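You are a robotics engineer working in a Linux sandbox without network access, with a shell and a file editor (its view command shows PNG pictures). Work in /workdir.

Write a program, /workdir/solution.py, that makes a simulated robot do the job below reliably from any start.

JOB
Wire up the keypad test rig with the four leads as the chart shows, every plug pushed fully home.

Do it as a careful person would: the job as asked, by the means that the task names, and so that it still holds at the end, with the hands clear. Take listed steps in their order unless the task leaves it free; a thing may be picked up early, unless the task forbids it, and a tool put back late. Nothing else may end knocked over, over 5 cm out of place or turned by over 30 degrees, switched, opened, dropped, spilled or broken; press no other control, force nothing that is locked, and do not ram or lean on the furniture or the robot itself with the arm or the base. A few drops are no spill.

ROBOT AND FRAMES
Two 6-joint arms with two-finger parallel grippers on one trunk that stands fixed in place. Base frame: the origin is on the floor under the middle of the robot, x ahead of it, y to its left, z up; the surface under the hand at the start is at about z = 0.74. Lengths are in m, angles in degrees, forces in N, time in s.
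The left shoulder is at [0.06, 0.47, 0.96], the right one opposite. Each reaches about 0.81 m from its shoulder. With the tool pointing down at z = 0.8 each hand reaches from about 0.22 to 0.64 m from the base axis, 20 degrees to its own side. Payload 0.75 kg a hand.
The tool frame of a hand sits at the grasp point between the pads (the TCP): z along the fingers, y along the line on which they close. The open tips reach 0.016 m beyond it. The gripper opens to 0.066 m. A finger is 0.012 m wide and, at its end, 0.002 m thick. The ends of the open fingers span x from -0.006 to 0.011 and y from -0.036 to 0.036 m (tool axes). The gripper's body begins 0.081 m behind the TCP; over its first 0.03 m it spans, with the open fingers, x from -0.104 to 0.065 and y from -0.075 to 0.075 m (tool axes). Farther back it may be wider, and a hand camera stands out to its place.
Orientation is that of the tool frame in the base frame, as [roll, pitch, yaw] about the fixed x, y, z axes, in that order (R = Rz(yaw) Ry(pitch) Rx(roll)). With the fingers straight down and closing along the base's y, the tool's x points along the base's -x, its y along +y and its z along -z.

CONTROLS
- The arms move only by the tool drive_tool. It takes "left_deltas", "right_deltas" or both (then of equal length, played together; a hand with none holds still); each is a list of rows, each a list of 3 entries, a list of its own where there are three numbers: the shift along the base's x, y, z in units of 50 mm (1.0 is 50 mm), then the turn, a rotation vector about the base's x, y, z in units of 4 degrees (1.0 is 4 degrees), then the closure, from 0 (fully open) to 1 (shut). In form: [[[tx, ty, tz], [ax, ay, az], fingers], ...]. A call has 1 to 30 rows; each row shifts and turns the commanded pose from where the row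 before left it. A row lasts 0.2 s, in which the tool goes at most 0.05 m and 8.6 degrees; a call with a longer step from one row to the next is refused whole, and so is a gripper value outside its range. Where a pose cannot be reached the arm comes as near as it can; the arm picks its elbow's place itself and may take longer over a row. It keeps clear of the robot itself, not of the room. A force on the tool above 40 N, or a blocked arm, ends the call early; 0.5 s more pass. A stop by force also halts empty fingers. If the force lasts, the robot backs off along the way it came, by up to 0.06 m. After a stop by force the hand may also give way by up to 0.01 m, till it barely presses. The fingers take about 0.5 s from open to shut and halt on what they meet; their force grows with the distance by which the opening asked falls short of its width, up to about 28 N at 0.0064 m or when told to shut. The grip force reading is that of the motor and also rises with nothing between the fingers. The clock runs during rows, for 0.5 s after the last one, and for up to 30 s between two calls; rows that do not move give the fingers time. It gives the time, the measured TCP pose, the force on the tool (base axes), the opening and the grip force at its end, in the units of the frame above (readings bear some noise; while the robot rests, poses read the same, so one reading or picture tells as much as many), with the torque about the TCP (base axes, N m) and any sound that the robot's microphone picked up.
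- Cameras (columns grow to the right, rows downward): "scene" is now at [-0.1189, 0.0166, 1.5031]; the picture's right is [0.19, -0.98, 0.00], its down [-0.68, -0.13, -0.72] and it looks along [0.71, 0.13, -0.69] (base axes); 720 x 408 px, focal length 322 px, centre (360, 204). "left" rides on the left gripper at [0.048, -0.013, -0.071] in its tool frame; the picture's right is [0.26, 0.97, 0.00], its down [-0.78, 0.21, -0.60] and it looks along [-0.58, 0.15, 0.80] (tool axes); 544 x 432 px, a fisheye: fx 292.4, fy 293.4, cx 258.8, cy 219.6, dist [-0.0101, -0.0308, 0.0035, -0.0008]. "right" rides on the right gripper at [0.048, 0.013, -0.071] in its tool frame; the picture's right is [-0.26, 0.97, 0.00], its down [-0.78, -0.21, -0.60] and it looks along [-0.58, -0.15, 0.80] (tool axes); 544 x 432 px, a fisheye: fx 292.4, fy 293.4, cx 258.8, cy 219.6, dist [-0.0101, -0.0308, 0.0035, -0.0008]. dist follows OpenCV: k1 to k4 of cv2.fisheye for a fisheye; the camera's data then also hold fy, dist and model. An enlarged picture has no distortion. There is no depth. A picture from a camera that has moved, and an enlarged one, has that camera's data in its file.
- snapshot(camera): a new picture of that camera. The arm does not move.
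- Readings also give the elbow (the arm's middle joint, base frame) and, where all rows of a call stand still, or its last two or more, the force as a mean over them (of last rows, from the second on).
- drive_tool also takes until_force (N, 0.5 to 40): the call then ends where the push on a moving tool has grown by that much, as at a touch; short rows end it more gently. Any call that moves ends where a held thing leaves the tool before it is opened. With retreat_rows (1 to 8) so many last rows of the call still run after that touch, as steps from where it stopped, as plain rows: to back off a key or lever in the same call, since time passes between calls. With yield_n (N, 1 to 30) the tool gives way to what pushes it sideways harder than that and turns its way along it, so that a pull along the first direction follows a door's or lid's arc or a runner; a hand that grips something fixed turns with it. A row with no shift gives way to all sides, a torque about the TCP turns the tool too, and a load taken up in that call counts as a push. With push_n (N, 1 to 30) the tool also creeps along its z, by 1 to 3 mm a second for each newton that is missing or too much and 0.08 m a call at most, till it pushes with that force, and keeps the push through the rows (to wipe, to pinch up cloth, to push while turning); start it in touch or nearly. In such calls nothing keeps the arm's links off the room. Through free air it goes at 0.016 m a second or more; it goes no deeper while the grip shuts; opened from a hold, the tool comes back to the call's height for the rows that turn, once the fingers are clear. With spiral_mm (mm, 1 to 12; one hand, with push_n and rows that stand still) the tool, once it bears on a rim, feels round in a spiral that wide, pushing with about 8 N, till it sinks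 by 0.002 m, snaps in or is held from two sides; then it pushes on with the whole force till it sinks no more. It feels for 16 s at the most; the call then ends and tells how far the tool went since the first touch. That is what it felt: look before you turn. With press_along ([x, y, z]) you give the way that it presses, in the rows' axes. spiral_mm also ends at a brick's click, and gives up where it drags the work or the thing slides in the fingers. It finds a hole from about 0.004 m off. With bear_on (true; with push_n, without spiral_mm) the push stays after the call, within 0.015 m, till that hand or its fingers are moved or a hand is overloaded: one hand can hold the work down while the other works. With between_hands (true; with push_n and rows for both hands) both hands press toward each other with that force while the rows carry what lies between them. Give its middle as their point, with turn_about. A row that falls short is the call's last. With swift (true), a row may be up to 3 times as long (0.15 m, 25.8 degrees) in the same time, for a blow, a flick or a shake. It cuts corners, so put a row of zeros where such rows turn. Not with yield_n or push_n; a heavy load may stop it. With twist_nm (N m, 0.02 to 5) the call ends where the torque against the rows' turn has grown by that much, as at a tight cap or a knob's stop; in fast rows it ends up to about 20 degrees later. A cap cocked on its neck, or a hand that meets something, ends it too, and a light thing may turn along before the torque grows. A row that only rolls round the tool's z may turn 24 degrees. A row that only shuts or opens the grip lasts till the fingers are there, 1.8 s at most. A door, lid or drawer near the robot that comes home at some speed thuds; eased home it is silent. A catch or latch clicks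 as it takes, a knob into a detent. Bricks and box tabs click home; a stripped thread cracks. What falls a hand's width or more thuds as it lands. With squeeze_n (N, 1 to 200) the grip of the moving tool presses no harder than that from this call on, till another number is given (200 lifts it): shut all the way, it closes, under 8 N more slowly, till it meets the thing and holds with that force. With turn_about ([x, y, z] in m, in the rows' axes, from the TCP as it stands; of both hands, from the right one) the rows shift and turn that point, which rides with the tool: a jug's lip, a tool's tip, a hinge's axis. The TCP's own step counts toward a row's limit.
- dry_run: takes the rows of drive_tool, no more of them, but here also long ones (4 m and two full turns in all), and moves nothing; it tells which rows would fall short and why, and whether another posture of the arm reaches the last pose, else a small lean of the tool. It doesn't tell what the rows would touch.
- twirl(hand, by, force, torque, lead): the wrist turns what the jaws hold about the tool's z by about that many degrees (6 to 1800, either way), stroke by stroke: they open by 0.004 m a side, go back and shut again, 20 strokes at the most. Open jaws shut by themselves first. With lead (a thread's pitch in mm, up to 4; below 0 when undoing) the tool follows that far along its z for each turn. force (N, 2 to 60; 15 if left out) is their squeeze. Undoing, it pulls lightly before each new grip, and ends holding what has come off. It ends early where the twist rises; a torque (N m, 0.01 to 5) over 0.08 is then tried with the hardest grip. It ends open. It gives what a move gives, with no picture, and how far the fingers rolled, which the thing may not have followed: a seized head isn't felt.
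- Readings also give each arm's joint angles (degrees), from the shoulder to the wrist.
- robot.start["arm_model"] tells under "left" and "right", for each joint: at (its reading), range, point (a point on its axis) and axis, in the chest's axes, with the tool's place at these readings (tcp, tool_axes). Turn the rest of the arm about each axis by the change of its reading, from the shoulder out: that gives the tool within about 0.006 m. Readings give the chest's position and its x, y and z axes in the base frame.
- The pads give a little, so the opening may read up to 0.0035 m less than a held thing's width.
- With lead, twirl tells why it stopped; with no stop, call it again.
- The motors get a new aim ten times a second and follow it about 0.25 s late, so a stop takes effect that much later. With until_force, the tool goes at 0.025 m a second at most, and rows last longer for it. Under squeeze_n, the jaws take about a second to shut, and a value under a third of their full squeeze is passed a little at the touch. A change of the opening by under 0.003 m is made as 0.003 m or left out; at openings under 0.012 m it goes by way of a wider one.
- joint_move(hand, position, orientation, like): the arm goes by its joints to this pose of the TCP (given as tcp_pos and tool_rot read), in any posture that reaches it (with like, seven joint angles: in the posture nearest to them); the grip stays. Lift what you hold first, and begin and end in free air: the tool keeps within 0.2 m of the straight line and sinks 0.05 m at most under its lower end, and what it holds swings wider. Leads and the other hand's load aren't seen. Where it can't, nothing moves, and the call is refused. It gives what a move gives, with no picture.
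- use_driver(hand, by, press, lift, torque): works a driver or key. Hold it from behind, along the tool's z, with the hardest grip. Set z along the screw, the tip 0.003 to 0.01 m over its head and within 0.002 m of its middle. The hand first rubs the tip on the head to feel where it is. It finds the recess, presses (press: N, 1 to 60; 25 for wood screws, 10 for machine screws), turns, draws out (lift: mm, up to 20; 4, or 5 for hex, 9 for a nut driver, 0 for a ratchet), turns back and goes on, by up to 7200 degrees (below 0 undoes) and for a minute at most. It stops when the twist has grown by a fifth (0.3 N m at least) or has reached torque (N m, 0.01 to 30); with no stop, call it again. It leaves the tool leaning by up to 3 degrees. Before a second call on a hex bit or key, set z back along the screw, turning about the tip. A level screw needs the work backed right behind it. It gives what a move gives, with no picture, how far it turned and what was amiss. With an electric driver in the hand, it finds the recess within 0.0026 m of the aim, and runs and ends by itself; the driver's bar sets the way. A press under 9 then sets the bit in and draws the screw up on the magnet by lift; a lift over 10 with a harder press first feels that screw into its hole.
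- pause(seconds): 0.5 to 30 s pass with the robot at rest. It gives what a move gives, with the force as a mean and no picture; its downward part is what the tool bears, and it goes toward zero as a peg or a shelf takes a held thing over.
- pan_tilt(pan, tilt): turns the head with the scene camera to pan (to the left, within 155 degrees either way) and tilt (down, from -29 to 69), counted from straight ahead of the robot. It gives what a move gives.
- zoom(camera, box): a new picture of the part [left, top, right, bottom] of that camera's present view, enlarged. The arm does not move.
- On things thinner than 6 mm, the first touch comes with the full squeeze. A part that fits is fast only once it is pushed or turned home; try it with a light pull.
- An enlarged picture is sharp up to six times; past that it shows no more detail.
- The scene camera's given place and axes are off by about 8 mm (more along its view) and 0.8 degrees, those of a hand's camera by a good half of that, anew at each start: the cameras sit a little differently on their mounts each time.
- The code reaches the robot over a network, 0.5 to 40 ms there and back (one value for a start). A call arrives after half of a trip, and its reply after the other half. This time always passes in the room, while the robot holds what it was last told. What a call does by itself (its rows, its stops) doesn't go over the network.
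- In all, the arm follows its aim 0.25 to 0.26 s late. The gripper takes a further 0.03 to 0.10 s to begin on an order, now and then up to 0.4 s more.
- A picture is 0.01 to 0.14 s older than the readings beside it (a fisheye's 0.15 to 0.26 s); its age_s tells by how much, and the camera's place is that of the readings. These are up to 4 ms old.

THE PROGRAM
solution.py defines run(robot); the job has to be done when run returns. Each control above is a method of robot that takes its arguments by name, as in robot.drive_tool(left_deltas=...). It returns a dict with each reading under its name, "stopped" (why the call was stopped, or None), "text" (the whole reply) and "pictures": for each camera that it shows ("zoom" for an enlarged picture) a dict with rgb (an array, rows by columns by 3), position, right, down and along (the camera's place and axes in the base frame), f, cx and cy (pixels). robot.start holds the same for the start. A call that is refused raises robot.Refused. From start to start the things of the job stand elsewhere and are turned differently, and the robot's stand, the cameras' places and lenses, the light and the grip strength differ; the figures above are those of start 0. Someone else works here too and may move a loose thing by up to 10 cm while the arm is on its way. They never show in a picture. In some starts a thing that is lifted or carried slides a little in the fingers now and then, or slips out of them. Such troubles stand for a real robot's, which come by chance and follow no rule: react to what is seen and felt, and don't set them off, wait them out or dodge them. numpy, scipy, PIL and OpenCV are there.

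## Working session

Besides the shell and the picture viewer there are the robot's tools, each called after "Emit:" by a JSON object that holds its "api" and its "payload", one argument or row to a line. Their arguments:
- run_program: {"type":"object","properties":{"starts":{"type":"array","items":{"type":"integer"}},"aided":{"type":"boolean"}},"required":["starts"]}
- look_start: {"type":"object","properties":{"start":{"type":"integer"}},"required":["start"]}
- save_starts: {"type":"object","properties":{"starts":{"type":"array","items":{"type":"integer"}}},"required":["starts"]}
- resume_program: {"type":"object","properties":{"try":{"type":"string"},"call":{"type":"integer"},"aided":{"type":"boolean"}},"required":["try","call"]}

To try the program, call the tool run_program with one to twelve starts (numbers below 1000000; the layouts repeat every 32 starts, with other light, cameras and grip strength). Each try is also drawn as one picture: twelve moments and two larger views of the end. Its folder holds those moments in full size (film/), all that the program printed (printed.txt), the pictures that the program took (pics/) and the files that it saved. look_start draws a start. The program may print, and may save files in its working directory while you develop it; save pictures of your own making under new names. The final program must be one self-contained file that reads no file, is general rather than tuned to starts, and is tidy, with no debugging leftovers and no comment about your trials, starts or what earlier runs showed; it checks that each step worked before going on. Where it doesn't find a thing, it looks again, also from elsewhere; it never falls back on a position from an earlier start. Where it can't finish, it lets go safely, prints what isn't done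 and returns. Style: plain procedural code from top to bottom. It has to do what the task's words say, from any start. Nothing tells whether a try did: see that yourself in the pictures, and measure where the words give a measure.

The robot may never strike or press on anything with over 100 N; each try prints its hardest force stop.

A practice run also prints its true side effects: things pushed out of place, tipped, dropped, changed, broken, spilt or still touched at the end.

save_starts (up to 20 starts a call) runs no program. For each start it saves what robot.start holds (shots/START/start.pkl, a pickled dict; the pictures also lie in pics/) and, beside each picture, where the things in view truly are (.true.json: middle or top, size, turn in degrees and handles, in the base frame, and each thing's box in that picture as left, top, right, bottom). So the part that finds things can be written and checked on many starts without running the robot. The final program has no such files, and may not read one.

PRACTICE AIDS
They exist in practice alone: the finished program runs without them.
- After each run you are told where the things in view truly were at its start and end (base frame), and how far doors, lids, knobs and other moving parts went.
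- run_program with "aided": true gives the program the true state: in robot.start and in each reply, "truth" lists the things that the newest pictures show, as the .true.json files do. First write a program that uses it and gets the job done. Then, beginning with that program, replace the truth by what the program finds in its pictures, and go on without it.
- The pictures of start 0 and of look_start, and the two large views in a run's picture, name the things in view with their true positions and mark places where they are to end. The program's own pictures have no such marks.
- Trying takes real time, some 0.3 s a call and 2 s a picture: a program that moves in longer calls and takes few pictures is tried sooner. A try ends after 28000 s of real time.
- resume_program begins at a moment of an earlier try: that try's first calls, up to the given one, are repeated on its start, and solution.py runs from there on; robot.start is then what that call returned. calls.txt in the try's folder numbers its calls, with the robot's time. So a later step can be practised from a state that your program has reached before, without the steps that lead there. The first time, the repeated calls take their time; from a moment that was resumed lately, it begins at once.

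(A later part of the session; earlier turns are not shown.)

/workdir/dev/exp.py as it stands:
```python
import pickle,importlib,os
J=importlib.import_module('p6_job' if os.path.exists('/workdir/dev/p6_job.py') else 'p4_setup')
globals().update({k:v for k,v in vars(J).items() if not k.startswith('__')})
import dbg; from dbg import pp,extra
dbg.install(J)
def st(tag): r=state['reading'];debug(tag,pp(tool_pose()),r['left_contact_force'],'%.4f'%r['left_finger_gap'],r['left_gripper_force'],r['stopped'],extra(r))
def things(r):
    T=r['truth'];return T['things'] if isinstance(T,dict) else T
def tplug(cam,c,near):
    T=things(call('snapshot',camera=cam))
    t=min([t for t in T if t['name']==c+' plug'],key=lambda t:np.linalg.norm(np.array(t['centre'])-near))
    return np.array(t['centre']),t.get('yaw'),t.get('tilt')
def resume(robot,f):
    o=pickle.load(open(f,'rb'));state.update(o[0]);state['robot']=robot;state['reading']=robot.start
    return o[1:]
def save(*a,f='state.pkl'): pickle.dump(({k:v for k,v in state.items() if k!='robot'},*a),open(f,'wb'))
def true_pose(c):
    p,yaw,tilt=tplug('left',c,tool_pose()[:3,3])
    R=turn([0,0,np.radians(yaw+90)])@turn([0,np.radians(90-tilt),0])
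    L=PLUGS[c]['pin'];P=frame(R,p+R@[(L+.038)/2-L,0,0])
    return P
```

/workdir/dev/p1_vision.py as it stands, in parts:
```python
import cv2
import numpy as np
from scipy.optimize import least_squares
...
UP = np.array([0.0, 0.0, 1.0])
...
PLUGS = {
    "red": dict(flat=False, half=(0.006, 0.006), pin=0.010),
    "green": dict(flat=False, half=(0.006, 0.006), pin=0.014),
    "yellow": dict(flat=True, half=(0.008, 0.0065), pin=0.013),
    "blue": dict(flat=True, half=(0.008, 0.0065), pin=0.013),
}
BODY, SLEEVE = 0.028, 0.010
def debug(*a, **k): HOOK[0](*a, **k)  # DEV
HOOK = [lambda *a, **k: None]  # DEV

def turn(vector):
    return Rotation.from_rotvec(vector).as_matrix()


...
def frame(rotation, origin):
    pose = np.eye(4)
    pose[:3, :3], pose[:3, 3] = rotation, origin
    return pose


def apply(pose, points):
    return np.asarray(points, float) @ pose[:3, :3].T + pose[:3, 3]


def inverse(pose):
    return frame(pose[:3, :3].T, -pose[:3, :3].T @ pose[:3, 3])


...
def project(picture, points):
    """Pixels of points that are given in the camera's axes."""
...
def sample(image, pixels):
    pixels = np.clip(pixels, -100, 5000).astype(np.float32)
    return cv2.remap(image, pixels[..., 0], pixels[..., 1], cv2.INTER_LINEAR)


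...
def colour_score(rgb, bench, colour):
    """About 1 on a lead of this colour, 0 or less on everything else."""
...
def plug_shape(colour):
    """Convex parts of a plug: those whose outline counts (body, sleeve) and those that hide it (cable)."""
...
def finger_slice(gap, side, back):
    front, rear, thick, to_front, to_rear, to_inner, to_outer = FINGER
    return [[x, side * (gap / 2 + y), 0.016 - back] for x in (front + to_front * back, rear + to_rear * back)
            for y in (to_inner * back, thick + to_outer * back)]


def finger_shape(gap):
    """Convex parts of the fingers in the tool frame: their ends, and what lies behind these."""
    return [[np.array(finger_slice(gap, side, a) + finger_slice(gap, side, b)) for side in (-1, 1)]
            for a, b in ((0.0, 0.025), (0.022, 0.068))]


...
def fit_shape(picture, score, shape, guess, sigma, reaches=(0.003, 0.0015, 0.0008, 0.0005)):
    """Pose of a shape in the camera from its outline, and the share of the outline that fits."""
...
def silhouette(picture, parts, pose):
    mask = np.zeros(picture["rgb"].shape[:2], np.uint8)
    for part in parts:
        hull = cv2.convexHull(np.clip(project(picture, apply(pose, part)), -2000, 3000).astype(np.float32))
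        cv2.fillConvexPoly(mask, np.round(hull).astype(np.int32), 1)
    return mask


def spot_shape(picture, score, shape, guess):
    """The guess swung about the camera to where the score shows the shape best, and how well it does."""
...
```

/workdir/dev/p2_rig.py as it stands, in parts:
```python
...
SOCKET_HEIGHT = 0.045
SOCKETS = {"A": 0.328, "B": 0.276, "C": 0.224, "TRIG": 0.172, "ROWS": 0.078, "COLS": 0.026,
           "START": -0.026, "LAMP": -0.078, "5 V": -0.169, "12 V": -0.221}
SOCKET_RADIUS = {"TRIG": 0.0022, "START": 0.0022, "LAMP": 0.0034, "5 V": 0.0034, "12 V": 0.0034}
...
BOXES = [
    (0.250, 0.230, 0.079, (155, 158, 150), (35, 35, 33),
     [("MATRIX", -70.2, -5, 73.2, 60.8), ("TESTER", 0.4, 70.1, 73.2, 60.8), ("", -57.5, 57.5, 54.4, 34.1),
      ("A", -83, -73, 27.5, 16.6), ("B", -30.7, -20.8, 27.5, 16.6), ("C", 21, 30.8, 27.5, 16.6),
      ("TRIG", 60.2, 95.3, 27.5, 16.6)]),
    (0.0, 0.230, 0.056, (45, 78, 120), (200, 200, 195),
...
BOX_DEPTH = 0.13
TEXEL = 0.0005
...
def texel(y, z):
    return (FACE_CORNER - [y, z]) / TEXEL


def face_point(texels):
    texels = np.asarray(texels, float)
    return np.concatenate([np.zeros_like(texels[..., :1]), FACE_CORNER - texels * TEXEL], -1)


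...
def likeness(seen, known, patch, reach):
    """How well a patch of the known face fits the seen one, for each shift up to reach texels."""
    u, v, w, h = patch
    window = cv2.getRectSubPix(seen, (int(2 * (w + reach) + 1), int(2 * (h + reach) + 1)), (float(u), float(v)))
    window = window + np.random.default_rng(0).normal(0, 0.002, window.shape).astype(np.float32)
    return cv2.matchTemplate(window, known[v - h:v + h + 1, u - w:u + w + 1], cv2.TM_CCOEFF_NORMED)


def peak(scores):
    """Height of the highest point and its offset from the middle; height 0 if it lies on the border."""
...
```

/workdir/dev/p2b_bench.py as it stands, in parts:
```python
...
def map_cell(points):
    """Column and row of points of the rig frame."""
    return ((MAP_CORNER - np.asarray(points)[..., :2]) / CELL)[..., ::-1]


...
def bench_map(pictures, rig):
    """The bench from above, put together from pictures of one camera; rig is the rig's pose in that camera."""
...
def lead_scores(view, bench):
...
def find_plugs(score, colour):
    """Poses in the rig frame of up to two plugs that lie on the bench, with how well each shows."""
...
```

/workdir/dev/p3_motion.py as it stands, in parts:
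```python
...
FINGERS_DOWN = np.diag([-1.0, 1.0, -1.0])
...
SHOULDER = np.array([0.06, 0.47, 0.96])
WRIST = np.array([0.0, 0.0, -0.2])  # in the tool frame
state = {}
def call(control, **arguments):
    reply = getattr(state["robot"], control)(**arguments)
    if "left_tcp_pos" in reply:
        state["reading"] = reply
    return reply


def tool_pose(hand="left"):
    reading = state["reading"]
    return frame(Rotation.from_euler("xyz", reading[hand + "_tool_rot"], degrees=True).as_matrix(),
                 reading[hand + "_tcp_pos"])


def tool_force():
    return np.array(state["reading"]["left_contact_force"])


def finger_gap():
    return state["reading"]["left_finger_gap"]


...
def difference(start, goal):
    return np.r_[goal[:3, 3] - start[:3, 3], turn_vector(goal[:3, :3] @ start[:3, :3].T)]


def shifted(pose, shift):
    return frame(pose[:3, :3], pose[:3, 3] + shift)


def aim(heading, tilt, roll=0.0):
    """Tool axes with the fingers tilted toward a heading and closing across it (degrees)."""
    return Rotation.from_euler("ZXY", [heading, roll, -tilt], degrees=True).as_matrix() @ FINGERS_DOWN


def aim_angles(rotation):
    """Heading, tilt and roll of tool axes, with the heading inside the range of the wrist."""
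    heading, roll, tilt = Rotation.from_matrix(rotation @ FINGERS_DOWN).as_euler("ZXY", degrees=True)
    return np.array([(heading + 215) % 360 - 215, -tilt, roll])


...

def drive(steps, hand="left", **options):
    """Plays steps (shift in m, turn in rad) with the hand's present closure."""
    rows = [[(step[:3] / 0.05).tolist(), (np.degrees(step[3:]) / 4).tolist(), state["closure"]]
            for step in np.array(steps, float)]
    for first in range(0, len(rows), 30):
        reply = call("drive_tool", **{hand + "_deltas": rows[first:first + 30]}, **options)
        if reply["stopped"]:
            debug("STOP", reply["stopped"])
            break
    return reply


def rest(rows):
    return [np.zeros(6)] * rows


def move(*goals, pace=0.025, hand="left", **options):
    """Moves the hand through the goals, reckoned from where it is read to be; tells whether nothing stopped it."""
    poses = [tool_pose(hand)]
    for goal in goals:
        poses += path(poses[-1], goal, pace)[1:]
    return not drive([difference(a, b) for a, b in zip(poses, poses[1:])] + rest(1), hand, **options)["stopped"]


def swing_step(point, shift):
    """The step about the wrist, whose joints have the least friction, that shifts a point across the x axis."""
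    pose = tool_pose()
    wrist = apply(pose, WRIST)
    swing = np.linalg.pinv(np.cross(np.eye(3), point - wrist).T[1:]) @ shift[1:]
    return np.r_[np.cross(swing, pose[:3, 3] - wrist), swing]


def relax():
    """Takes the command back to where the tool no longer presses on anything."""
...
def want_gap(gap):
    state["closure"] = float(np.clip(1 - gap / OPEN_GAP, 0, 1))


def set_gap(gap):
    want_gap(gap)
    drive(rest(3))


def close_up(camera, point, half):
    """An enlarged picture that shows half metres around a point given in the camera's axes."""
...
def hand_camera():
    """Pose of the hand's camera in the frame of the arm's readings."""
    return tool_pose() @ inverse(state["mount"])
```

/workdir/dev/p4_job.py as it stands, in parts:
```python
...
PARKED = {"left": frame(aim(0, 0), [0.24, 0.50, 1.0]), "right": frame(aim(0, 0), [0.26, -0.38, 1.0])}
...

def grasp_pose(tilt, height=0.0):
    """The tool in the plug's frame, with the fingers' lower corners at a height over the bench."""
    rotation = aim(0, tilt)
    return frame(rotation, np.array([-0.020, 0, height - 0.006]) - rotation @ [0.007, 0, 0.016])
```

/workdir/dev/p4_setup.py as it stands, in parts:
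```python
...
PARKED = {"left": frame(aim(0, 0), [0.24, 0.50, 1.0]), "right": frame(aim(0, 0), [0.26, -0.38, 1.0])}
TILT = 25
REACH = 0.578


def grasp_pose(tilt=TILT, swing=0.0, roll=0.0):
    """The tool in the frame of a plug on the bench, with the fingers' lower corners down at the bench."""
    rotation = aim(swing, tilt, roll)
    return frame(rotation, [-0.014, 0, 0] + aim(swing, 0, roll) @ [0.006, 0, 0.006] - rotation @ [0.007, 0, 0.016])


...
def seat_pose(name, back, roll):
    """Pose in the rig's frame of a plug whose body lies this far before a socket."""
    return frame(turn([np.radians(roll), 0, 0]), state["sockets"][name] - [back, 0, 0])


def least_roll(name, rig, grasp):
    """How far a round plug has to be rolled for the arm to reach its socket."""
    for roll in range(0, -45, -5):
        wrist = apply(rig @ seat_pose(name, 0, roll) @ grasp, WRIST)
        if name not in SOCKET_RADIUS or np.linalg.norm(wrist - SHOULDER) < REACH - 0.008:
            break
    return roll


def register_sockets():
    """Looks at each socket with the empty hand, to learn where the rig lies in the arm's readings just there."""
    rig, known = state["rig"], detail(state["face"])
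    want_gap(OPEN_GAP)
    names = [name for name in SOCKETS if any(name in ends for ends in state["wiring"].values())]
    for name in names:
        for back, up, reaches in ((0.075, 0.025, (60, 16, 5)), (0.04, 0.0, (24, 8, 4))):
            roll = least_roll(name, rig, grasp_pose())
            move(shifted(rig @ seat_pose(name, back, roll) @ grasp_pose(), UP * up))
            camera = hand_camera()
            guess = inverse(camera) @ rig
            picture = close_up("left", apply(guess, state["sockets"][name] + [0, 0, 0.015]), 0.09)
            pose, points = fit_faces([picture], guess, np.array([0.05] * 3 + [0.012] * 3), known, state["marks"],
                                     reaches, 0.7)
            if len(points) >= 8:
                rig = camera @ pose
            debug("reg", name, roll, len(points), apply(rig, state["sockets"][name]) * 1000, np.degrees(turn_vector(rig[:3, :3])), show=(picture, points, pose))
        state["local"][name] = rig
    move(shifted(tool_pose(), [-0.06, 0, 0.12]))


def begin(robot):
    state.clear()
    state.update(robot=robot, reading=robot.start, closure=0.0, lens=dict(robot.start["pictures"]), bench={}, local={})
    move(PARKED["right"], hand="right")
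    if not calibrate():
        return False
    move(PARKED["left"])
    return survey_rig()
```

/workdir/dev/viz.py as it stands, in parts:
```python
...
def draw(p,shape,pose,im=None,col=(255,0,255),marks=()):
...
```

View /tmp/m.png

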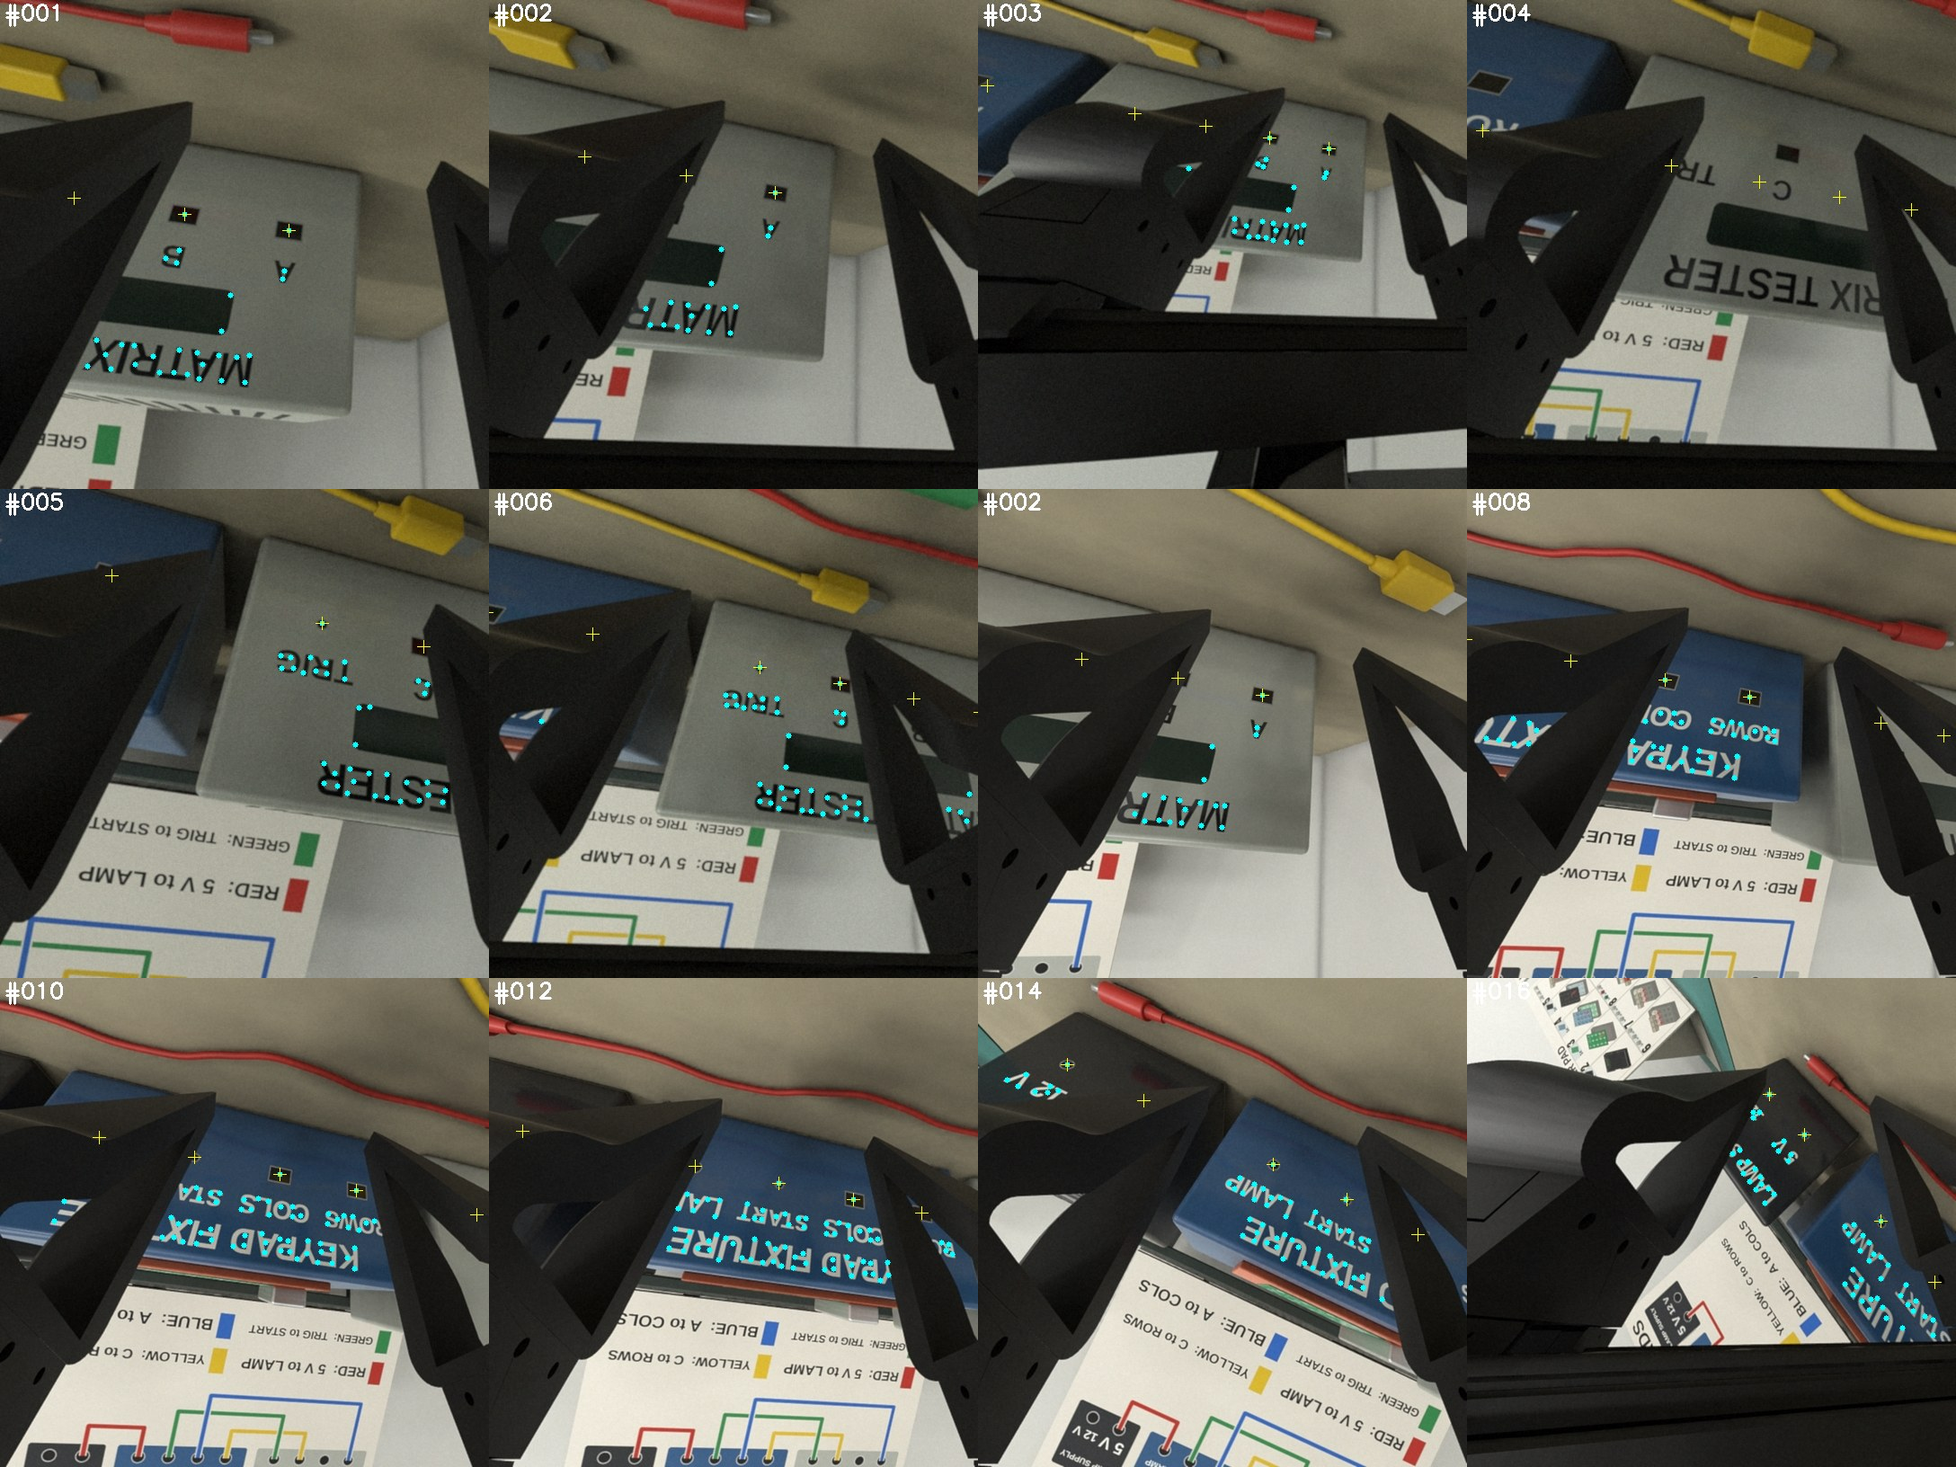

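```bash
cd /workdir/dev
python - <<'E'
s=open('p3_motion.py').read()
a=s.index("def aim_angles");b=s.index("def drive(")
s=s[:a]+'''def aim_angles(pose):
    """Heading, tilt and roll of the tool, with the heading within half a turn of the arm's own."""
    heading, roll, tilt = Rotation.from_matrix(pose[:3, :3] @ FINGERS_DOWN).as_euler("ZXY", degrees=True)
    bearing = posture(pose)[0]
    return np.array([(heading - bearing + 180) % 360 - 180 + bearing, -tilt, roll])


def posture(pose):
    """Bearing and distance of the wrist from the shoulder, and how far the tool bends down from the forearm."""
    x, y, z = offset = apply(pose, WRIST) - SHOULDER
    radius, distance = np.hypot(x, y), np.linalg.norm(offset)
    forearm = np.arccos(min(1.0, distance / ARM_LENGTH)) - np.arctan2(z, radius)
    tool = np.arctan2(-pose[2, 2], pose[:2, 2] @ offset[:2] / radius)
    return np.degrees(np.arctan2(y, x)), distance, np.degrees(tool - forearm)


def path(start, goal, pace):
    """Poses up to the goal, at most pace metres apart; the tilt gives way where the wrist would stretch and flip."""
    first, last = aim_angles(start), aim_angles(goal)
    count = int(max(np.linalg.norm(goal[:3, 3] - start[:3, 3]) / pace, np.abs(last - first).sum() / 6)) + 1
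    poses = []
    for share in np.arange(1, count + 1) / count:
        angles, place = first + share * (last - first), start[:3, 3] + share * (goal[:3, 3] - start[:3, 3])
        while angles[1] > 0 and posture(frame(aim(*angles), place))[2] < 5:
            angles[1] -= 1
        poses.append(frame(aim(*angles), place))
    return poses


'''+s[b:]
s=s.replace('''        poses += path(poses[-1], goal, pace)[1:]
    return not drive([difference(a, b) for a, b in zip(poses, poses[1:])] + rest(1), hand, **options)["stopped"]
''','''        poses += path(poses[-1], goal, pace)
    steps = []
    for step in map(difference, poses, poses[1:]):
        parts = int(np.degrees(np.linalg.norm(step[3:])) / 8) + 1
        steps += [step / parts] * parts
    return not drive(steps + rest(1), hand, **options)["stopped"]
''')
s=s.replace("WRIST = np","ARM_LENGTH = 0.606\nWRIST = np")
open('p3_motion.py','w').write(s)

s=open('p4_setup.py').read()
s=s.replace("TILT = 25\n","")
s=s.replace("def grasp_pose(tilt=TILT,","def grasp_pose(tilt,")
s=s.replace('''        wrist = apply(rig @ seat_pose(name, 0, roll) @ grasp, WRIST)
        if name not in SOCKET_RADIUS or np.linalg.norm(wrist - SHOULDER) < REACH - 0.008:
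            break
    return roll
''','''        if name not in SOCKET_RADIUS or posture(rig @ seat_pose(name, 0, roll) @ grasp)[1] < REACH - 0.008:
            break
    return roll


def best_tilt(name, rig):
    """The tilt of the fingers for a socket: less where the wrist would come near to being stretched."""
    return 26 if posture(rig @ seat_pose(name, 0.04, 0) @ grasp_pose(26))[2] > 10 else 20
''')
s=s.replace('''            roll = least_roll(name, rig, grasp_pose())
            move(shifted(rig @ seat_pose(name, back, roll) @ grasp_pose(), UP * up))
''','''            grasp = grasp_pose(best_tilt(name, state["rig"]))
            roll = least_roll(name, rig, grasp)
            move(shifted(rig @ seat_pose(name, back, roll) @ grasp, UP * up))
''')
s=s.replace('''show=(picture, points, pose))
        state["local"]''','''state["reading"]["left_joint angles"][4:6], show=(picture, points, pose))
        state["local"]''')
s=s.replace("bench={}, local={})","bench={}, local={},\n                 seated={}, failures={})")
open('p4_setup.py','w').write(s)
E
cat > p5_plan.py <<'E'
from p4_setup import *

BENCH_MIDDLE = -0.14  # x in the rig frame
PLATFORM_EDGE, PLATFORM_TOP = 0.18, 0.84
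# Rail, camera, motor with wrist, and sensor housing: lower and upper corners in the tool frame.
HAND_BLOCKS = [([-0.02, -0.076, -0.104], [0.032, 0.076, -0.078]), ([0.043, -0.03, -0.095], [0.067, -0.006, -0.071]),
               ([-0.04, -0.04, -0.22], [0.04, 0.04, -0.104]), ([-0.11, -0.022, -0.145], [-0.06, 0.022, -0.105])]


def block_edges(low, high):
    axes = [np.linspace(a, b, int((b - a) / 0.008) + 2) for a, b in zip(low, high)]
    points = np.stack(np.meshgrid(*axes), -1).reshape(-1, 3)
    return points[(np.isclose(points, low) | np.isclose(points, high)).sum(1) >= 2]


@functools.lru_cache(maxsize=None)
def hand_points(gap):
    fingers = [finger_slice(gap, side, back) for side in (-1, 1) for back in np.arange(0, 0.07, 0.0085)]
    knuckles = ([-0.005, -gap / 2 - 0.036, -0.07], [0.03, gap / 2 + 0.036, -0.03])
    return np.vstack(fingers + [block_edges(*block) for block in HAND_BLOCKS + [knuckles]])


def local_rig(point):
    """The rig's pose in the arm's readings as it was found nearest to a point of the rig frame."""
    return state["local"][min(state["local"], key=lambda name: abs(SOCKETS[name] - point[1]))]


def obstacles():
    """Lower and upper corners, in the rig frame, of the boxes, what stands on them, the wall, the robot and seated plugs."""
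    blocks = [([0, middle - width / 2, -1], [BOX_DEPTH, middle + width / 2, lid]) for middle, width, lid, *_ in BOXES]
    blocks += [([0.015, -0.115, -1], [BOX_DEPTH, 0.115, 0.085]), ([-1, 0.54, -1], [1, 1, 1])]
    rig = local_rig([0, 0.1, 0])
    blocks += [([-1, -1, -1], [PLATFORM_EDGE + 0.01 - rig[0, 3], 1, PLATFORM_TOP + 0.01 - rig[2, 3]])]
    blocks += [([-0.05, SOCKETS[name] - 0.008, -0.012], [0, SOCKETS[name] + 0.008, 0.007]) for name in state["seated"]]
    return np.array(blocks)


def usable(tool, gap, blocks):
    """Whether the arm reaches this pose of the rig frame, with the hand clear of everything."""
    pose = local_rig(tool[:3, 3]) @ tool
    bearing, distance, bend = posture(pose)
    if not (0.17 < distance < REACH - 0.004 and 8 < bend < 117 and abs(aim_angles(pose)[0] - bearing) < 162):
        return False
    points = apply(tool, hand_points(gap))
    return np.maximum(blocks[:, :1] - points, points - blocks[:, 1:]).max(2).min() > 0.008


def grasp_gap(colour):
    return 2 * PLUGS[colour]["half"][0] + 0.011


def covered(mask, pose, xs, ys):
    """The share of a patch in a pose's plane that a mask of the bench map covers."""
    points = np.stack(np.meshgrid(xs, ys, [0.0]), -1)[:, :, 0]
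    return sample(mask, map_cell(apply(pose, points))).mean()


def plan_grasp(colour, plug, tilt, others, blocks):
    """The best way to take a plug so that it can be pushed home: its cost and the tool in the plug's frame."""
    gap = grasp_gap(colour)
    rolls = (0, 8, -8) if PLUGS[colour]["flat"] else (0, 8, -8, 16, -16)
    if covered(others, plug, np.arange(-0.024, -0.003, 0.001), np.arange(-gap / 2 - 0.003, gap / 2 + 0.004, 0.001)) > 0.01:
        return None
    crossed = covered(others, plug, np.arange(-0.04, 0.014, 0.001), np.arange(-0.004, 0.005, 0.001)) > 0.01
    for swing, roll in sorted(itertools.product((0, 8, -8, 15, -15), rolls), key=lambda pair: np.hypot(*pair)):
        grasp = grasp_pose(tilt, swing, roll)
        if usable(plug @ grasp, gap + 0.006, blocks):
            return np.hypot(swing, roll) / 8 + 2 * crossed, grasp
    return None


def trace_cable(score, plug):
    """Poses along the cable, 0.01 m apart from the plug's sleeve on, each with its x toward the plug."""
    score = cv2.GaussianBlur(score, (0, 0), 1.2)
    point, heading = apply(plug, [-BODY - SLEEVE, 0, 0]), np.arctan2(plug[1, 0], plug[0, 0])
    bends, poses, hidden = np.radians(np.arange(-48, 49, 4)), [], 0
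    while len(poses) < 30 and hidden < 3:
        backs = -np.stack([np.cos(heading + bends), np.sin(heading + bends), 0 * bends], -1)
        seen = sample(score, map_cell(point + backs[:, None] * np.array([0.008, 0.01, 0.013])[:, None])).mean(1)
        best = np.argmax(seen - 0.15 * np.abs(bends) + 0.15 * (bends == 0) * (seen.max() < 0.2))
        hidden = hidden + 1 if seen[best] < 0.2 else 0
        point, heading = point + 0.01 * backs[best], heading + bends[best]
        poses.append(frame(turn(UP * heading), point))
    return poses[:len(poses) - hidden]


def unit(vectors):
    return vectors / np.maximum(np.linalg.norm(vectors, axis=-1, keepdims=True), 1e-9)


def plan_drag(plug, held_at, length, room, then=None):
    """Places to take the held part of a lead, best first, with the cost of where its plug would then lie."""
    goals = np.stack(np.meshgrid(np.arange(-0.22, -0.09, 0.02), np.arange(-0.1, 0.47, 0.02)), -1).reshape(-1, 2)
    goals = np.vstack([goals, held_at[:2]])
    rear, front = (np.tile(apply(plug, [x, 0, 0])[:2], (len(goals), 1)) for x in (-BODY - SLEEVE, 0))
    for start, end in [(held_at[:2], goals)] + ([] if then is None else [(goals, then[:2])]):
        for share in np.linspace(0, 1, 30):
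            hand = start + share * (end - start)
            rear = hand + unit(rear - hand) * np.minimum(np.linalg.norm(rear - hand, axis=1, keepdims=True), length)
            front = rear + unit(front - rear) * (BODY + SLEEVE)
    axis = unit(front - rear)
    middle = front - axis * BODY / 2
    rig = local_rig([0, 0.1, 0])
    wrist = middle - 0.09 * axis + rig[:2, 3] - SHOULDER[:2]
    cramped = (np.maximum(middle[:, 0] + 0.11, 0) + np.maximum(max(-0.24, 0.29 - rig[0, 3]) - middle[:, 0], 0)
               + np.maximum(np.linalg.norm(wrist, axis=1) - REACH + 0.05, 0) + np.maximum(middle[:, 1] - 0.42, 0)
               + 0.2 * np.maximum(-(unit(wrist) * axis).sum(1) - 0.8, 0))
    free = sample(room, map_cell(middle)[None])[0]
    costs = 100 * (cramped + 0.7 * np.maximum(0.035 - free, 0)) + 3 * np.linalg.norm(goals - held_at[:2], axis=1)
    return [(costs[i], np.r_[goals[i], held_at[2]]) for i in np.argsort(costs)]


def plan_tug(colour, plug, scores, others, room, blocks):
    """The best way to pull a plug free by its cable: cost, the cable's pose, the tool in it, and where to take it."""
    anchors = [state["sockets"][name] for name in state["wiring"][colour] if name in state["seated"]]
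    ways = sorted(itertools.product((0, 180), (0, 20, -20, 40, -40), (0, 12, -12, 24, -24)),
                  key=lambda way: np.hypot(way[1], 1.5 * way[2]))
    best = None
    for count, cable in list(enumerate(trace_cable(scores[colour], plug), 1))[1::2]:
        length = 0.01 * count
        spare = PLUGS[colour]["cable"] - length
        if spare < 0.12 or covered(others, cable, *[np.arange(-0.015, 0.016, 0.001)] * 2) > 0.005:
            continue
        for end, swing, roll in ways:
            grasp = cable_grasp(end + swing, roll)
            if usable(cable @ grasp, CABLE_GAP, blocks):
                break
        else:
            continue
        for cost, goal in plan_drag(plug, cable[:3, 3], length, room)[:60]:
            slack = all(np.linalg.norm(goal - anchor) < spare - 0.03 for anchor in anchors)
            far_enough = np.linalg.norm(goal - cable[:3, 3]) > 0.035
            if slack and far_enough and usable(frame(cable[:3, :3], goal) @ grasp, CABLE_GAP, blocks):
                cost += np.hypot(swing, 1.5 * roll) / 20 + 4 * length
                if best is None or cost < best[0]:
                    best = cost, cable, grasp, goal
                break
    return best
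E
python - <<'E'
s=open('/workdir/dev/p1_vision.py').read()
s=s.replace("import cv2\n","import functools\nimport itertools\n\nimport cv2\n",1)
s=s.replace("pin=0.010)","pin=0.010, cable=0.32)").replace("pin=0.014)","pin=0.014, cable=0.43)")
s=s.replace('"yellow": dict(flat=True, half=(0.008, 0.0065), pin=0.013)','"yellow": dict(flat=True, half=(0.008, 0.0065), pin=0.013, cable=0.43)')
s=s.replace('"blue": dict(flat=True, half=(0.008, 0.0065), pin=0.013)','"blue": dict(flat=True, half=(0.008, 0.0065), pin=0.013, cable=0.5)')
open('/workdir/dev/p1_vision.py','w').write(s)
s=open('/workdir/dev/p5_plan.py').read()
s=s.replace('''def covered(''','''def cable_grasp(heading, roll):
    """The tool in the frame of a piece of cable, with the fingers' lower corners at the cable's middle."""
    rotation = aim(heading, 22, roll)
    return frame(rotation, -rotation @ [0.005, 0, 0.016])


def covered(''').replace("PLATFORM_EDGE, PLAT","CABLE_GAP = 0.022\nPLATFORM_EDGE, PLAT",1)
open('/workdir/dev/p5_plan.py','w').write(s)
E
python - <<'E'
import sys;sys.path.insert(0,'/workdir/dev')
from p4_setup import *
np.set_printoptions(precision=4,suppress=True)
for t in (20,26): 
    g=grasp_pose(t);print(g[:3,3],apply(g,[[.007,0,.016],[-.003,0,.016]]))
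E
```

```text
[-0.0189  0.      0.0114] [[-0.02    0.     -0.006 ]
 [-0.0106  0.     -0.0026]]
[-0.0207  0.      0.0114] [[-0.02    0.     -0.006 ]
 [-0.011   0.     -0.0016]]
```

```bash
cd /workdir/dev
cat > p6_job.py <<'E'
from p5_plan import *

TRAVEL_Z = 0.90
CARRY_HEIGHT = 0.075


def survey_bench():
    """Parks the hand and gives, for each colour, where the bench map shows its lead."""
    pose = tool_pose()
    move(shifted(pose, UP * max(0.0, TRAVEL_Z - pose[2, 3])), PARKED["left"], pace=0.04)
    rig = state["rig_in_head"]
    pictures = [close_up("scene", apply(rig, [-0.155, y, -0.04]), 0.175) for y in (-0.18, 0.29)]
    view = bench_map(pictures, rig)
    debug("survey", map=view)
    return lead_scores(view, state["bench"]["scene"])


def see_plug(colour, guess, half, sigma, search=True):
    """Looks at a plug with the hand's camera; gives its pose in the arm's readings, how well it fits, and the picture."""
    camera = hand_camera()
    guess = inverse(camera) @ guess
    picture = close_up("left", apply(guess, [-0.012, 0, 0]), half)
    score = colour_score(picture["rgb"], state["bench"]["left"], colour)
    shape = plug_shape(colour)
    if search:
        guess, _ = spot_shape(picture, score, shape, guess)
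    pose, share = fit_shape(picture, score, shape, guess, np.array(sigma))
    debug("plug", colour, share, show=(picture, colour, pose))
    return camera @ pose, share, picture


def inward(point, most):
    """A shift of at most so much from a point of the rig frame toward the free middle of the bench."""
    return np.array([np.clip(BENCH_MIDDLE - point[0], -most, most), 0, 0])


def touch_down():
    return not drive(rest(8), push_n=3, press_along=[0, 0, -1])["stopped"]


def holds(colour):
    width = 2 * PLUGS[colour]["half"][0]
    return width - 0.0032 < finger_gap() < width + 0.0015


def let_go(gap):
    """Opens the fingers where they are and lifts them clear."""
    relax()
    set_gap(gap)
    pose = tool_pose()
    away = inward(apply(inverse(state["rig"]), pose[:3, 3]), 0.025)
    move(shifted(pose, [0, 0, 0.02]), shifted(pose, away + [0, 0, 0.07]))


def pick_plug(colour, lying, grasp):
    """Takes a plug that lies on the bench and lifts it; gives its pose in the tool's frame, or None."""
    plug = local_rig(lying[:3, 3]) @ lying
    gap, away = grasp_gap(colour), inward(lying[:3, 3], 0.035)
    want_gap(0.045)
    above = shifted(plug @ grasp, away + [0, 0, 0.06])
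    move(shifted(above, UP * (TRAVEL_Z - above[2, 3])), pace=0.04)
    for shift, half, leeway in ((away + [0, 0, 0.055], 0.06, 0.04), (away / 3 + [0, 0, 0.03], 0.04, 0.015),
                                ([0, 0, 0.019], 0.035, 0.01)):
        if not move(shifted(plug @ grasp, shift)):
            return None
        seen, share, _ = see_plug(colour, plug, half, [0.06, 0.06, 0.15, 0.02, 0.02, 0.02])
        debug("  off", pp(inverse(plug) @ seen))
        if share < 0.45 or np.linalg.norm(difference(plug, seen)[:3]) > leeway:
            return None
        plug = seen
        want_gap(gap + 0.004)
    want_gap(gap)
    for _ in range(2):
        move(shifted(plug @ grasp, [0, 0, 0.016]), pace=0.01)
    if not (move(shifted(plug @ grasp, [0, 0, 0.004]), pace=0.004) and touch_down()):
        return None
    debug("  down", pp(inverse(plug) @ tool_pose() @ inverse(grasp)), tool_force())
    set_gap(0)
    debug("  shut", "%.4f" % finger_gap(), tool_force())
    if not holds(colour):
        return None
    pose = tool_pose()
    move(shifted(pose, [0, 0, 0.025]), shifted(pose, away + [0, 0, CARRY_HEIGHT]), pace=0.015)
    return see_held(colour, inverse(grasp_pose(aim_angles(grasp)[1])), True)[0] if holds(colour) else None


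def see_held(colour, held, search=False):
    """The pose in the tool's frame of the plug between the fingers (None if it isn't seen), and the picture."""
    twist = 0.03 if PLUGS[colour]["flat"] else 0.001
    seen, share, picture = see_plug(colour, tool_pose() @ held, 0.04, [twist, 0.08, 0.03, 0.004, 0.002, 0.004], search)
    held = inverse(tool_pose()) @ seen
    debug("  held", pp(grasp_pose(26) @ held))
    return (held if share > 0.35 else None), picture


def slopes(rgb):
    """Directions of the edges in a picture, much the same however strong the edges are."""
    grey = cv2.GaussianBlur(np.log(cv2.cvtColor(rgb, cv2.COLOR_RGB2GRAY).astype(np.float32) + 25), (0, 0), 0.8)
    slope = np.stack(np.gradient(grey), -1)
    return slope / np.sqrt((slope ** 2).sum(2, keepdims=True) + 0.04 ** 2)


def see_socket(picture, rig, name, colour, held, reach):
    """Matches what shows of a socket and its label between the fingers; gives the corrected rig and the likeness."""
    camera = hand_camera()
    guess = inverse(camera) @ rig
    fingers = [np.vstack([part, part + [0.004, 0.05 * np.sign(part[0, 1]), 0]])
               for parts in finger_shape(finger_gap() - 0.001) for part in parts]
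    half = PLUGS[colour]["half"]
    pin = block_edges([0, -half[0], -half[1]], [PLUGS[colour]["pin"], half[0], half[1]])
    pin = pin * [1, 0.8, 0.65] if PLUGS[colour]["flat"] else pin * [1, 0.5, 0.5]
    plug = [apply(held, part) for part in plug_shape(colour)[0] + [pin]]
    hidden = silhouette(picture, fingers + plug, state["mount"])
    u, v = np.round(texel(*state["sockets"][name][1:])).astype(int)
    rows, columns = np.mgrid[v - 70:v + 22, u - 50:u + 50]
    pixels = project(picture, apply(guess, face_point(np.stack([columns, rows], -1))))
    shown = cv2.erode(sample(1 - hidden, pixels), np.ones((7, 7))).astype(np.float32)
    seen = slopes(sample(cv2.GaussianBlur(picture["rgb"], (0, 0), 1.0), pixels)) * shown[..., None]
    known = slopes(state["face"][v - 70 - reach:v + 22 + reach, u - 50 - reach:u + 50 + reach])
    energy = cv2.matchTemplate((known ** 2).sum(2), shown, cv2.TM_CCORR) + 20
    likely, shift = peak(cv2.matchTemplate(known, seen, cv2.TM_CCORR) / np.sqrt(energy * ((seen ** 2).sum() + 20)))
    error = rig[:3, :3] @ np.r_[0, shift * TEXEL]
    ray = unit(apply(rig, state["sockets"][name] + [0, 0, 0.01]) - camera[:3, 3])
    debug("  socket", likely, shift * TEXEL * 1000, keep=(picture, rig, name, colour, held, camera, finger_gap()))
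    return shifted(rig, error - ray * (ray @ error)), likely


def line_up(colour, name, held):
    """Brings the held plug's tip just before its socket; gives the rig and the plug's pose in the tool as last seen."""
    rig, pin = state["local"][name], PLUGS[colour]["pin"]
    roll = least_roll(name, rig, inverse(held))

    def before(distance):
        return rig @ seat_pose(name, pin + distance, roll) @ inverse(held)

    def miss():
        return apply(rig, state["sockets"][name]) - apply(tool_pose() @ held, [pin, 0, 0])

    move(shifted(before(0.065), [0, 0, CARRY_HEIGHT - SOCKET_HEIGHT + 0.012]), before(0.045), pace=0.02)
    for distance in (0.034, 0.026, 0.019, 0.013, 0.008, 0.004):
        if distance > 0.015:
            move(before(distance), pace=0.004)
        else:
            drive([np.r_[rig[:3, 0] * (miss() @ rig[:3, 0] - distance) / 2, 0, 0, 0]] * 2 + rest(1))
        if not holds(colour):
            return rig, None
        held, picture = see_held(colour, held)
        if held is None:
            return rig, None
        seen, likely = see_socket(picture, rig, name, colour, held, 20)
        if likely > 0.4:
            rig = seen
        debug("  miss", rig[:3, :3].T @ miss() * 1000, pp(inverse(rig) @ tool_pose() @ held), tip=colour, socket=name)
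        if distance < 0.02:
            across = miss() - rig[:3, 0] * (miss() @ rig[:3, 0])
            drive([swing_step(apply(tool_pose() @ held, [pin, 0, 0]), across)] + rest(1))
            debug("  swung", rig[:3, :3].T @ miss() * 1000, state["reading"]["left_joint angles"][4:6])
    return rig, held


def push_home(colour, name, rig, held):
    """Pushes the plug straight in, harder and harder, till it snaps."""
    for force in (4, 8, 12, 15, 18, 20, 21):
        reply = drive(rest(10), push_n=force, press_along=rig[:3, 0].tolist(), yield_n=1)
        depth = apply(inverse(rig) @ tool_pose() @ held, [PLUGS[colour]["pin"], 0, 0]) - state["sockets"][name]
        debug("  push", force, depth * 1000, tool_force(), extra(reply), tip=colour, socket=name)
        if "heard" in reply["text"]:
            return True
        if reply["stopped"] or (force >= 12 and depth[0] < 0.002):
            return False
    return False


def plug_in(colour, name, held):
    for _ in range(3):
        rig, held = line_up(colour, name, held)
        if held is None:
            return False
        home = push_home(colour, name, rig, held)
        relax()
        debug("  relaxed", tool_force(), tip=colour, socket=name)
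        if home:
            state["seated"][name] = colour
            set_gap(grasp_gap(colour))
            pose = tool_pose()
            move(shifted(pose, -0.02 * pose[:3, 2]), shifted(pose, -0.07 * pose[:3, 2]), pace=0.01)
            return True
        move(shifted(tool_pose(), [-0.04, 0, 0]), pace=0.006)
    return False
E
python - <<'E'
s=open('/workdir/dev/p1_vision.py').read()
s=s.replace("HOOK = [","from dbg import pp, extra  # DEV\nHOOK = [")
open('/workdir/dev/p1_vision.py','w').write(s)
s=open('/workdir/dev/p3_motion.py').read()
s=s.replace('''    if "left_tcp_pos" in reply:''','''    if "truth" in reply and reply.get("pictures"): state["truth"] = reply["truth"]  # DEV
    if "left_tcp_pos" in reply:''')
open('/workdir/dev/p3_motion.py','w').write(s)
E
cat > dbg.py <<'E'
import sys,pickle,numpy as np,cv2
from PIL import Image
np.set_printoptions(precision=1,suppress=True,linewidth=200)
def install(J):
    import viz
    viz.V=J
    n=[0];log=open('log.txt','w')
    def true_tip(c,name,fresh):
        if 'truth' not in J.state: return None
        if fresh: J.call('snapshot',camera='left')
        T=J.state['truth'];T=T['things'] if isinstance(T,dict) else T
        r=J.state['rig'];S=np.array([.5255 if r[0,3]>.503 else .4755,min((.065,.115,.165),key=lambda y:abs(y-r[1,3]))+J.SOCKETS[name],.785])
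        P=[t for t in T if t['name']==c+' plug']
        if not P: return None
        t=min(P,key=lambda t:np.linalg.norm(np.array(t['centre'])-S))
        R=J.turn([0,0,np.radians(t.get('yaw',0)+90)])@J.turn([0,np.radians(90-t.get('tilt',90)),0])
        return np.r_[(np.array(t['centre'])+R@[(J.PLUGS[c]['pin']+.038)/2,0,0]-S)*1000,t.get('yaw',0)+90,t.get('tilt',90)]
    def debug(*a,show=None,map=None,keep=None,tip=None,socket=None,**k):
        tag='';a=list(a)
        if show is not None:
            p,what,pose=show;n[0]+=1;tag='#%03d'%n[0]
            if isinstance(what,str): im=viz.draw(p,what,pose)
            else:
                im=p['rgb'].copy()
                for q in J.project(p,J.apply(pose,what)): cv2.circle(im,(int(q[0]),int(q[1])),3,(0,255,255),-1)
            cv2.putText(im,tag,(5,22),0,.8,(255,255,255),2)
            Image.fromarray(im).save('d%03d.jpg'%n[0],quality=88)
            pickle.dump((dict(p),what,pose,dict(J.state['bench']),J.state['mount']),open('d%03d.pkl'%n[0],'wb'))
        if map is not None:
            n[0]+=1;tag='#%03d'%n[0];Image.fromarray(map).save('m%03d.png'%n[0])
            pickle.dump(({k:v for k,v in J.state.items() if k not in('robot','lens')}|{'lens':J.state['lens']},),open('s%03d.pkl'%n[0],'wb'))
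            a.append('call %d'%J.state.get('calls',0))
        if keep is not None:
            pickle.dump((keep,true_tip(keep[3],keep[2],False)),open('k%03d.pkl'%n[0],'wb'))
        if tip is not None: a+=['TRUE',true_tip(tip,socket,'miss' not in a[0])]
        line=' '.join(['%6.1f'%J.state['reading']['t'],tag]+['%.2f'%x if isinstance(x,float) else str(x) for x in a])
        print(line,file=log,flush=True)
        if str(a[0]).startswith('*'): print(line)
    J.HOOK[0]=debug
    return debug
def pp(T):
    from scipy.spatial.transform import Rotation
    return '%s mm %s deg'%(T[:3,3]*1000,Rotation.from_matrix(T[:3,:3]).as_euler('xyz',degrees=True))
def extra(r):
    return [l for l in r['text'].split('\n') if not l.startswith(('left_','right_','t:','chest','head pan','left joints','right joints','truth'))]
E
sed -i 's/^    reply = getattr(state\["robot"\], control)(\*\*arguments)/&\n    state["calls"] = state.get("calls", 0) + 1  # DEV/' p3_motion.py
cat > ../solution.py <<'E'
import sys; sys.path.insert(0,'/workdir/dev')
from exp import *
def run(robot):
    begin(robot)
    register_sockets()
    for c,name in (('green','TRIG'),('blue','A'),('yellow','C')):
        scores=survey_bench()
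        plug=max(find_plugs(scores[c],c),key=lambda p:p[0][1,3])[0]
        others=np.float32(np.max([scores[k] for k in scores if k!=c],0)>.3)
        plan=plan_grasp(c,plug,best_tilt(name,state['rig']),others,obstacles())
        debug('*plan',c,plan and plan[0])
        if plan is None: continue
        held=pick_plug(c,plug,plan[1])
        if held is None: let_go(.03);continue
        debug('*in',plug_in(c,name,held))
    survey_bench()
E
```

```text
(no output)
```

Emit:
{"api": "run_program", "payload": {
  "starts": [0],
  "aided": true
}}

```text
start 0: the program ran to its end; ended at 273 s after 258 calls; force stops 1, the hardest at 40 N; side effects: none; picture: runs/023_start0/film.png
truly, at the start (base frame, m): red lead middle [0.485, 0.048, 0.743]; red plug middle [0.476, 0.23, 0.746], turned 3.0 degrees; red plug middle [0.493, -0.133, 0.746], turned -177.0 degrees; yellow lead middle [0.424, 0.209, 0.743]; yellow plug middle [0.448, 0.446, 0.746], turned -6.0 degrees; yellow plug middle [0.4, -0.028, 0.746], turned 175.0 degrees; green lead middle [0.333, 0.155, 0.743]; green plug middle [0.33, 0.394, 0.746], turned 1.0 degrees; green plug middle [0.336, -0.084, 0.746], turned -179.0 degrees; blue lead middle [0.388, 0.122, 0.742]; blue plug middle [0.386, 0.395, 0.746], turned 0.0 degrees; blue plug middle [0.39, -0.151, 0.746], turned -179.0 degrees
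truly, at the end (base frame, m): red lead middle [0.485, 0.048, 0.743]; red plug middle [0.476, 0.23, 0.746], turned 3.0 degrees; red plug middle [0.493, -0.133, 0.746], turned -177.0 degrees; yellow lead middle [0.395, 0.173, 0.752]; yellow plug middle [0.512, 0.29, 0.785], turned -92.0 degrees; yellow plug middle [0.412, -0.045, 0.746], turned 179.0 degrees; green lead middle [0.351, 0.126, 0.755]; green plug middle [0.513, 0.237, 0.785], turned -91.0 degrees; green plug middle [0.334, -0.087, 0.746], turned -166.0 degrees; blue lead middle [0.234, 0.36, 0.727]; blue plug middle [0.247, 0.606, 0.746], turned -45.0 degrees; blue plug middle [0.328, 0.114, 0.746], turned -150.0 degrees; top frame middle [0.46, -0.442, 0.761], turned -90.0 degrees; green membrane middle [0.46, -0.53, 0.757], turned -90.0 degrees; parts rest middle [0.46, -0.53, 0.748], turned -90.0 degrees; blue dome sheet middle [0.46, -0.618, 0.759], turned -90.0 degrees
  41.4  *plan green 0.00
  93.8  *in True
  96.7  *plan blue 0.00
 211.7  *in False
 214.4  *plan yellow 1.00
 269.8  *in True
```

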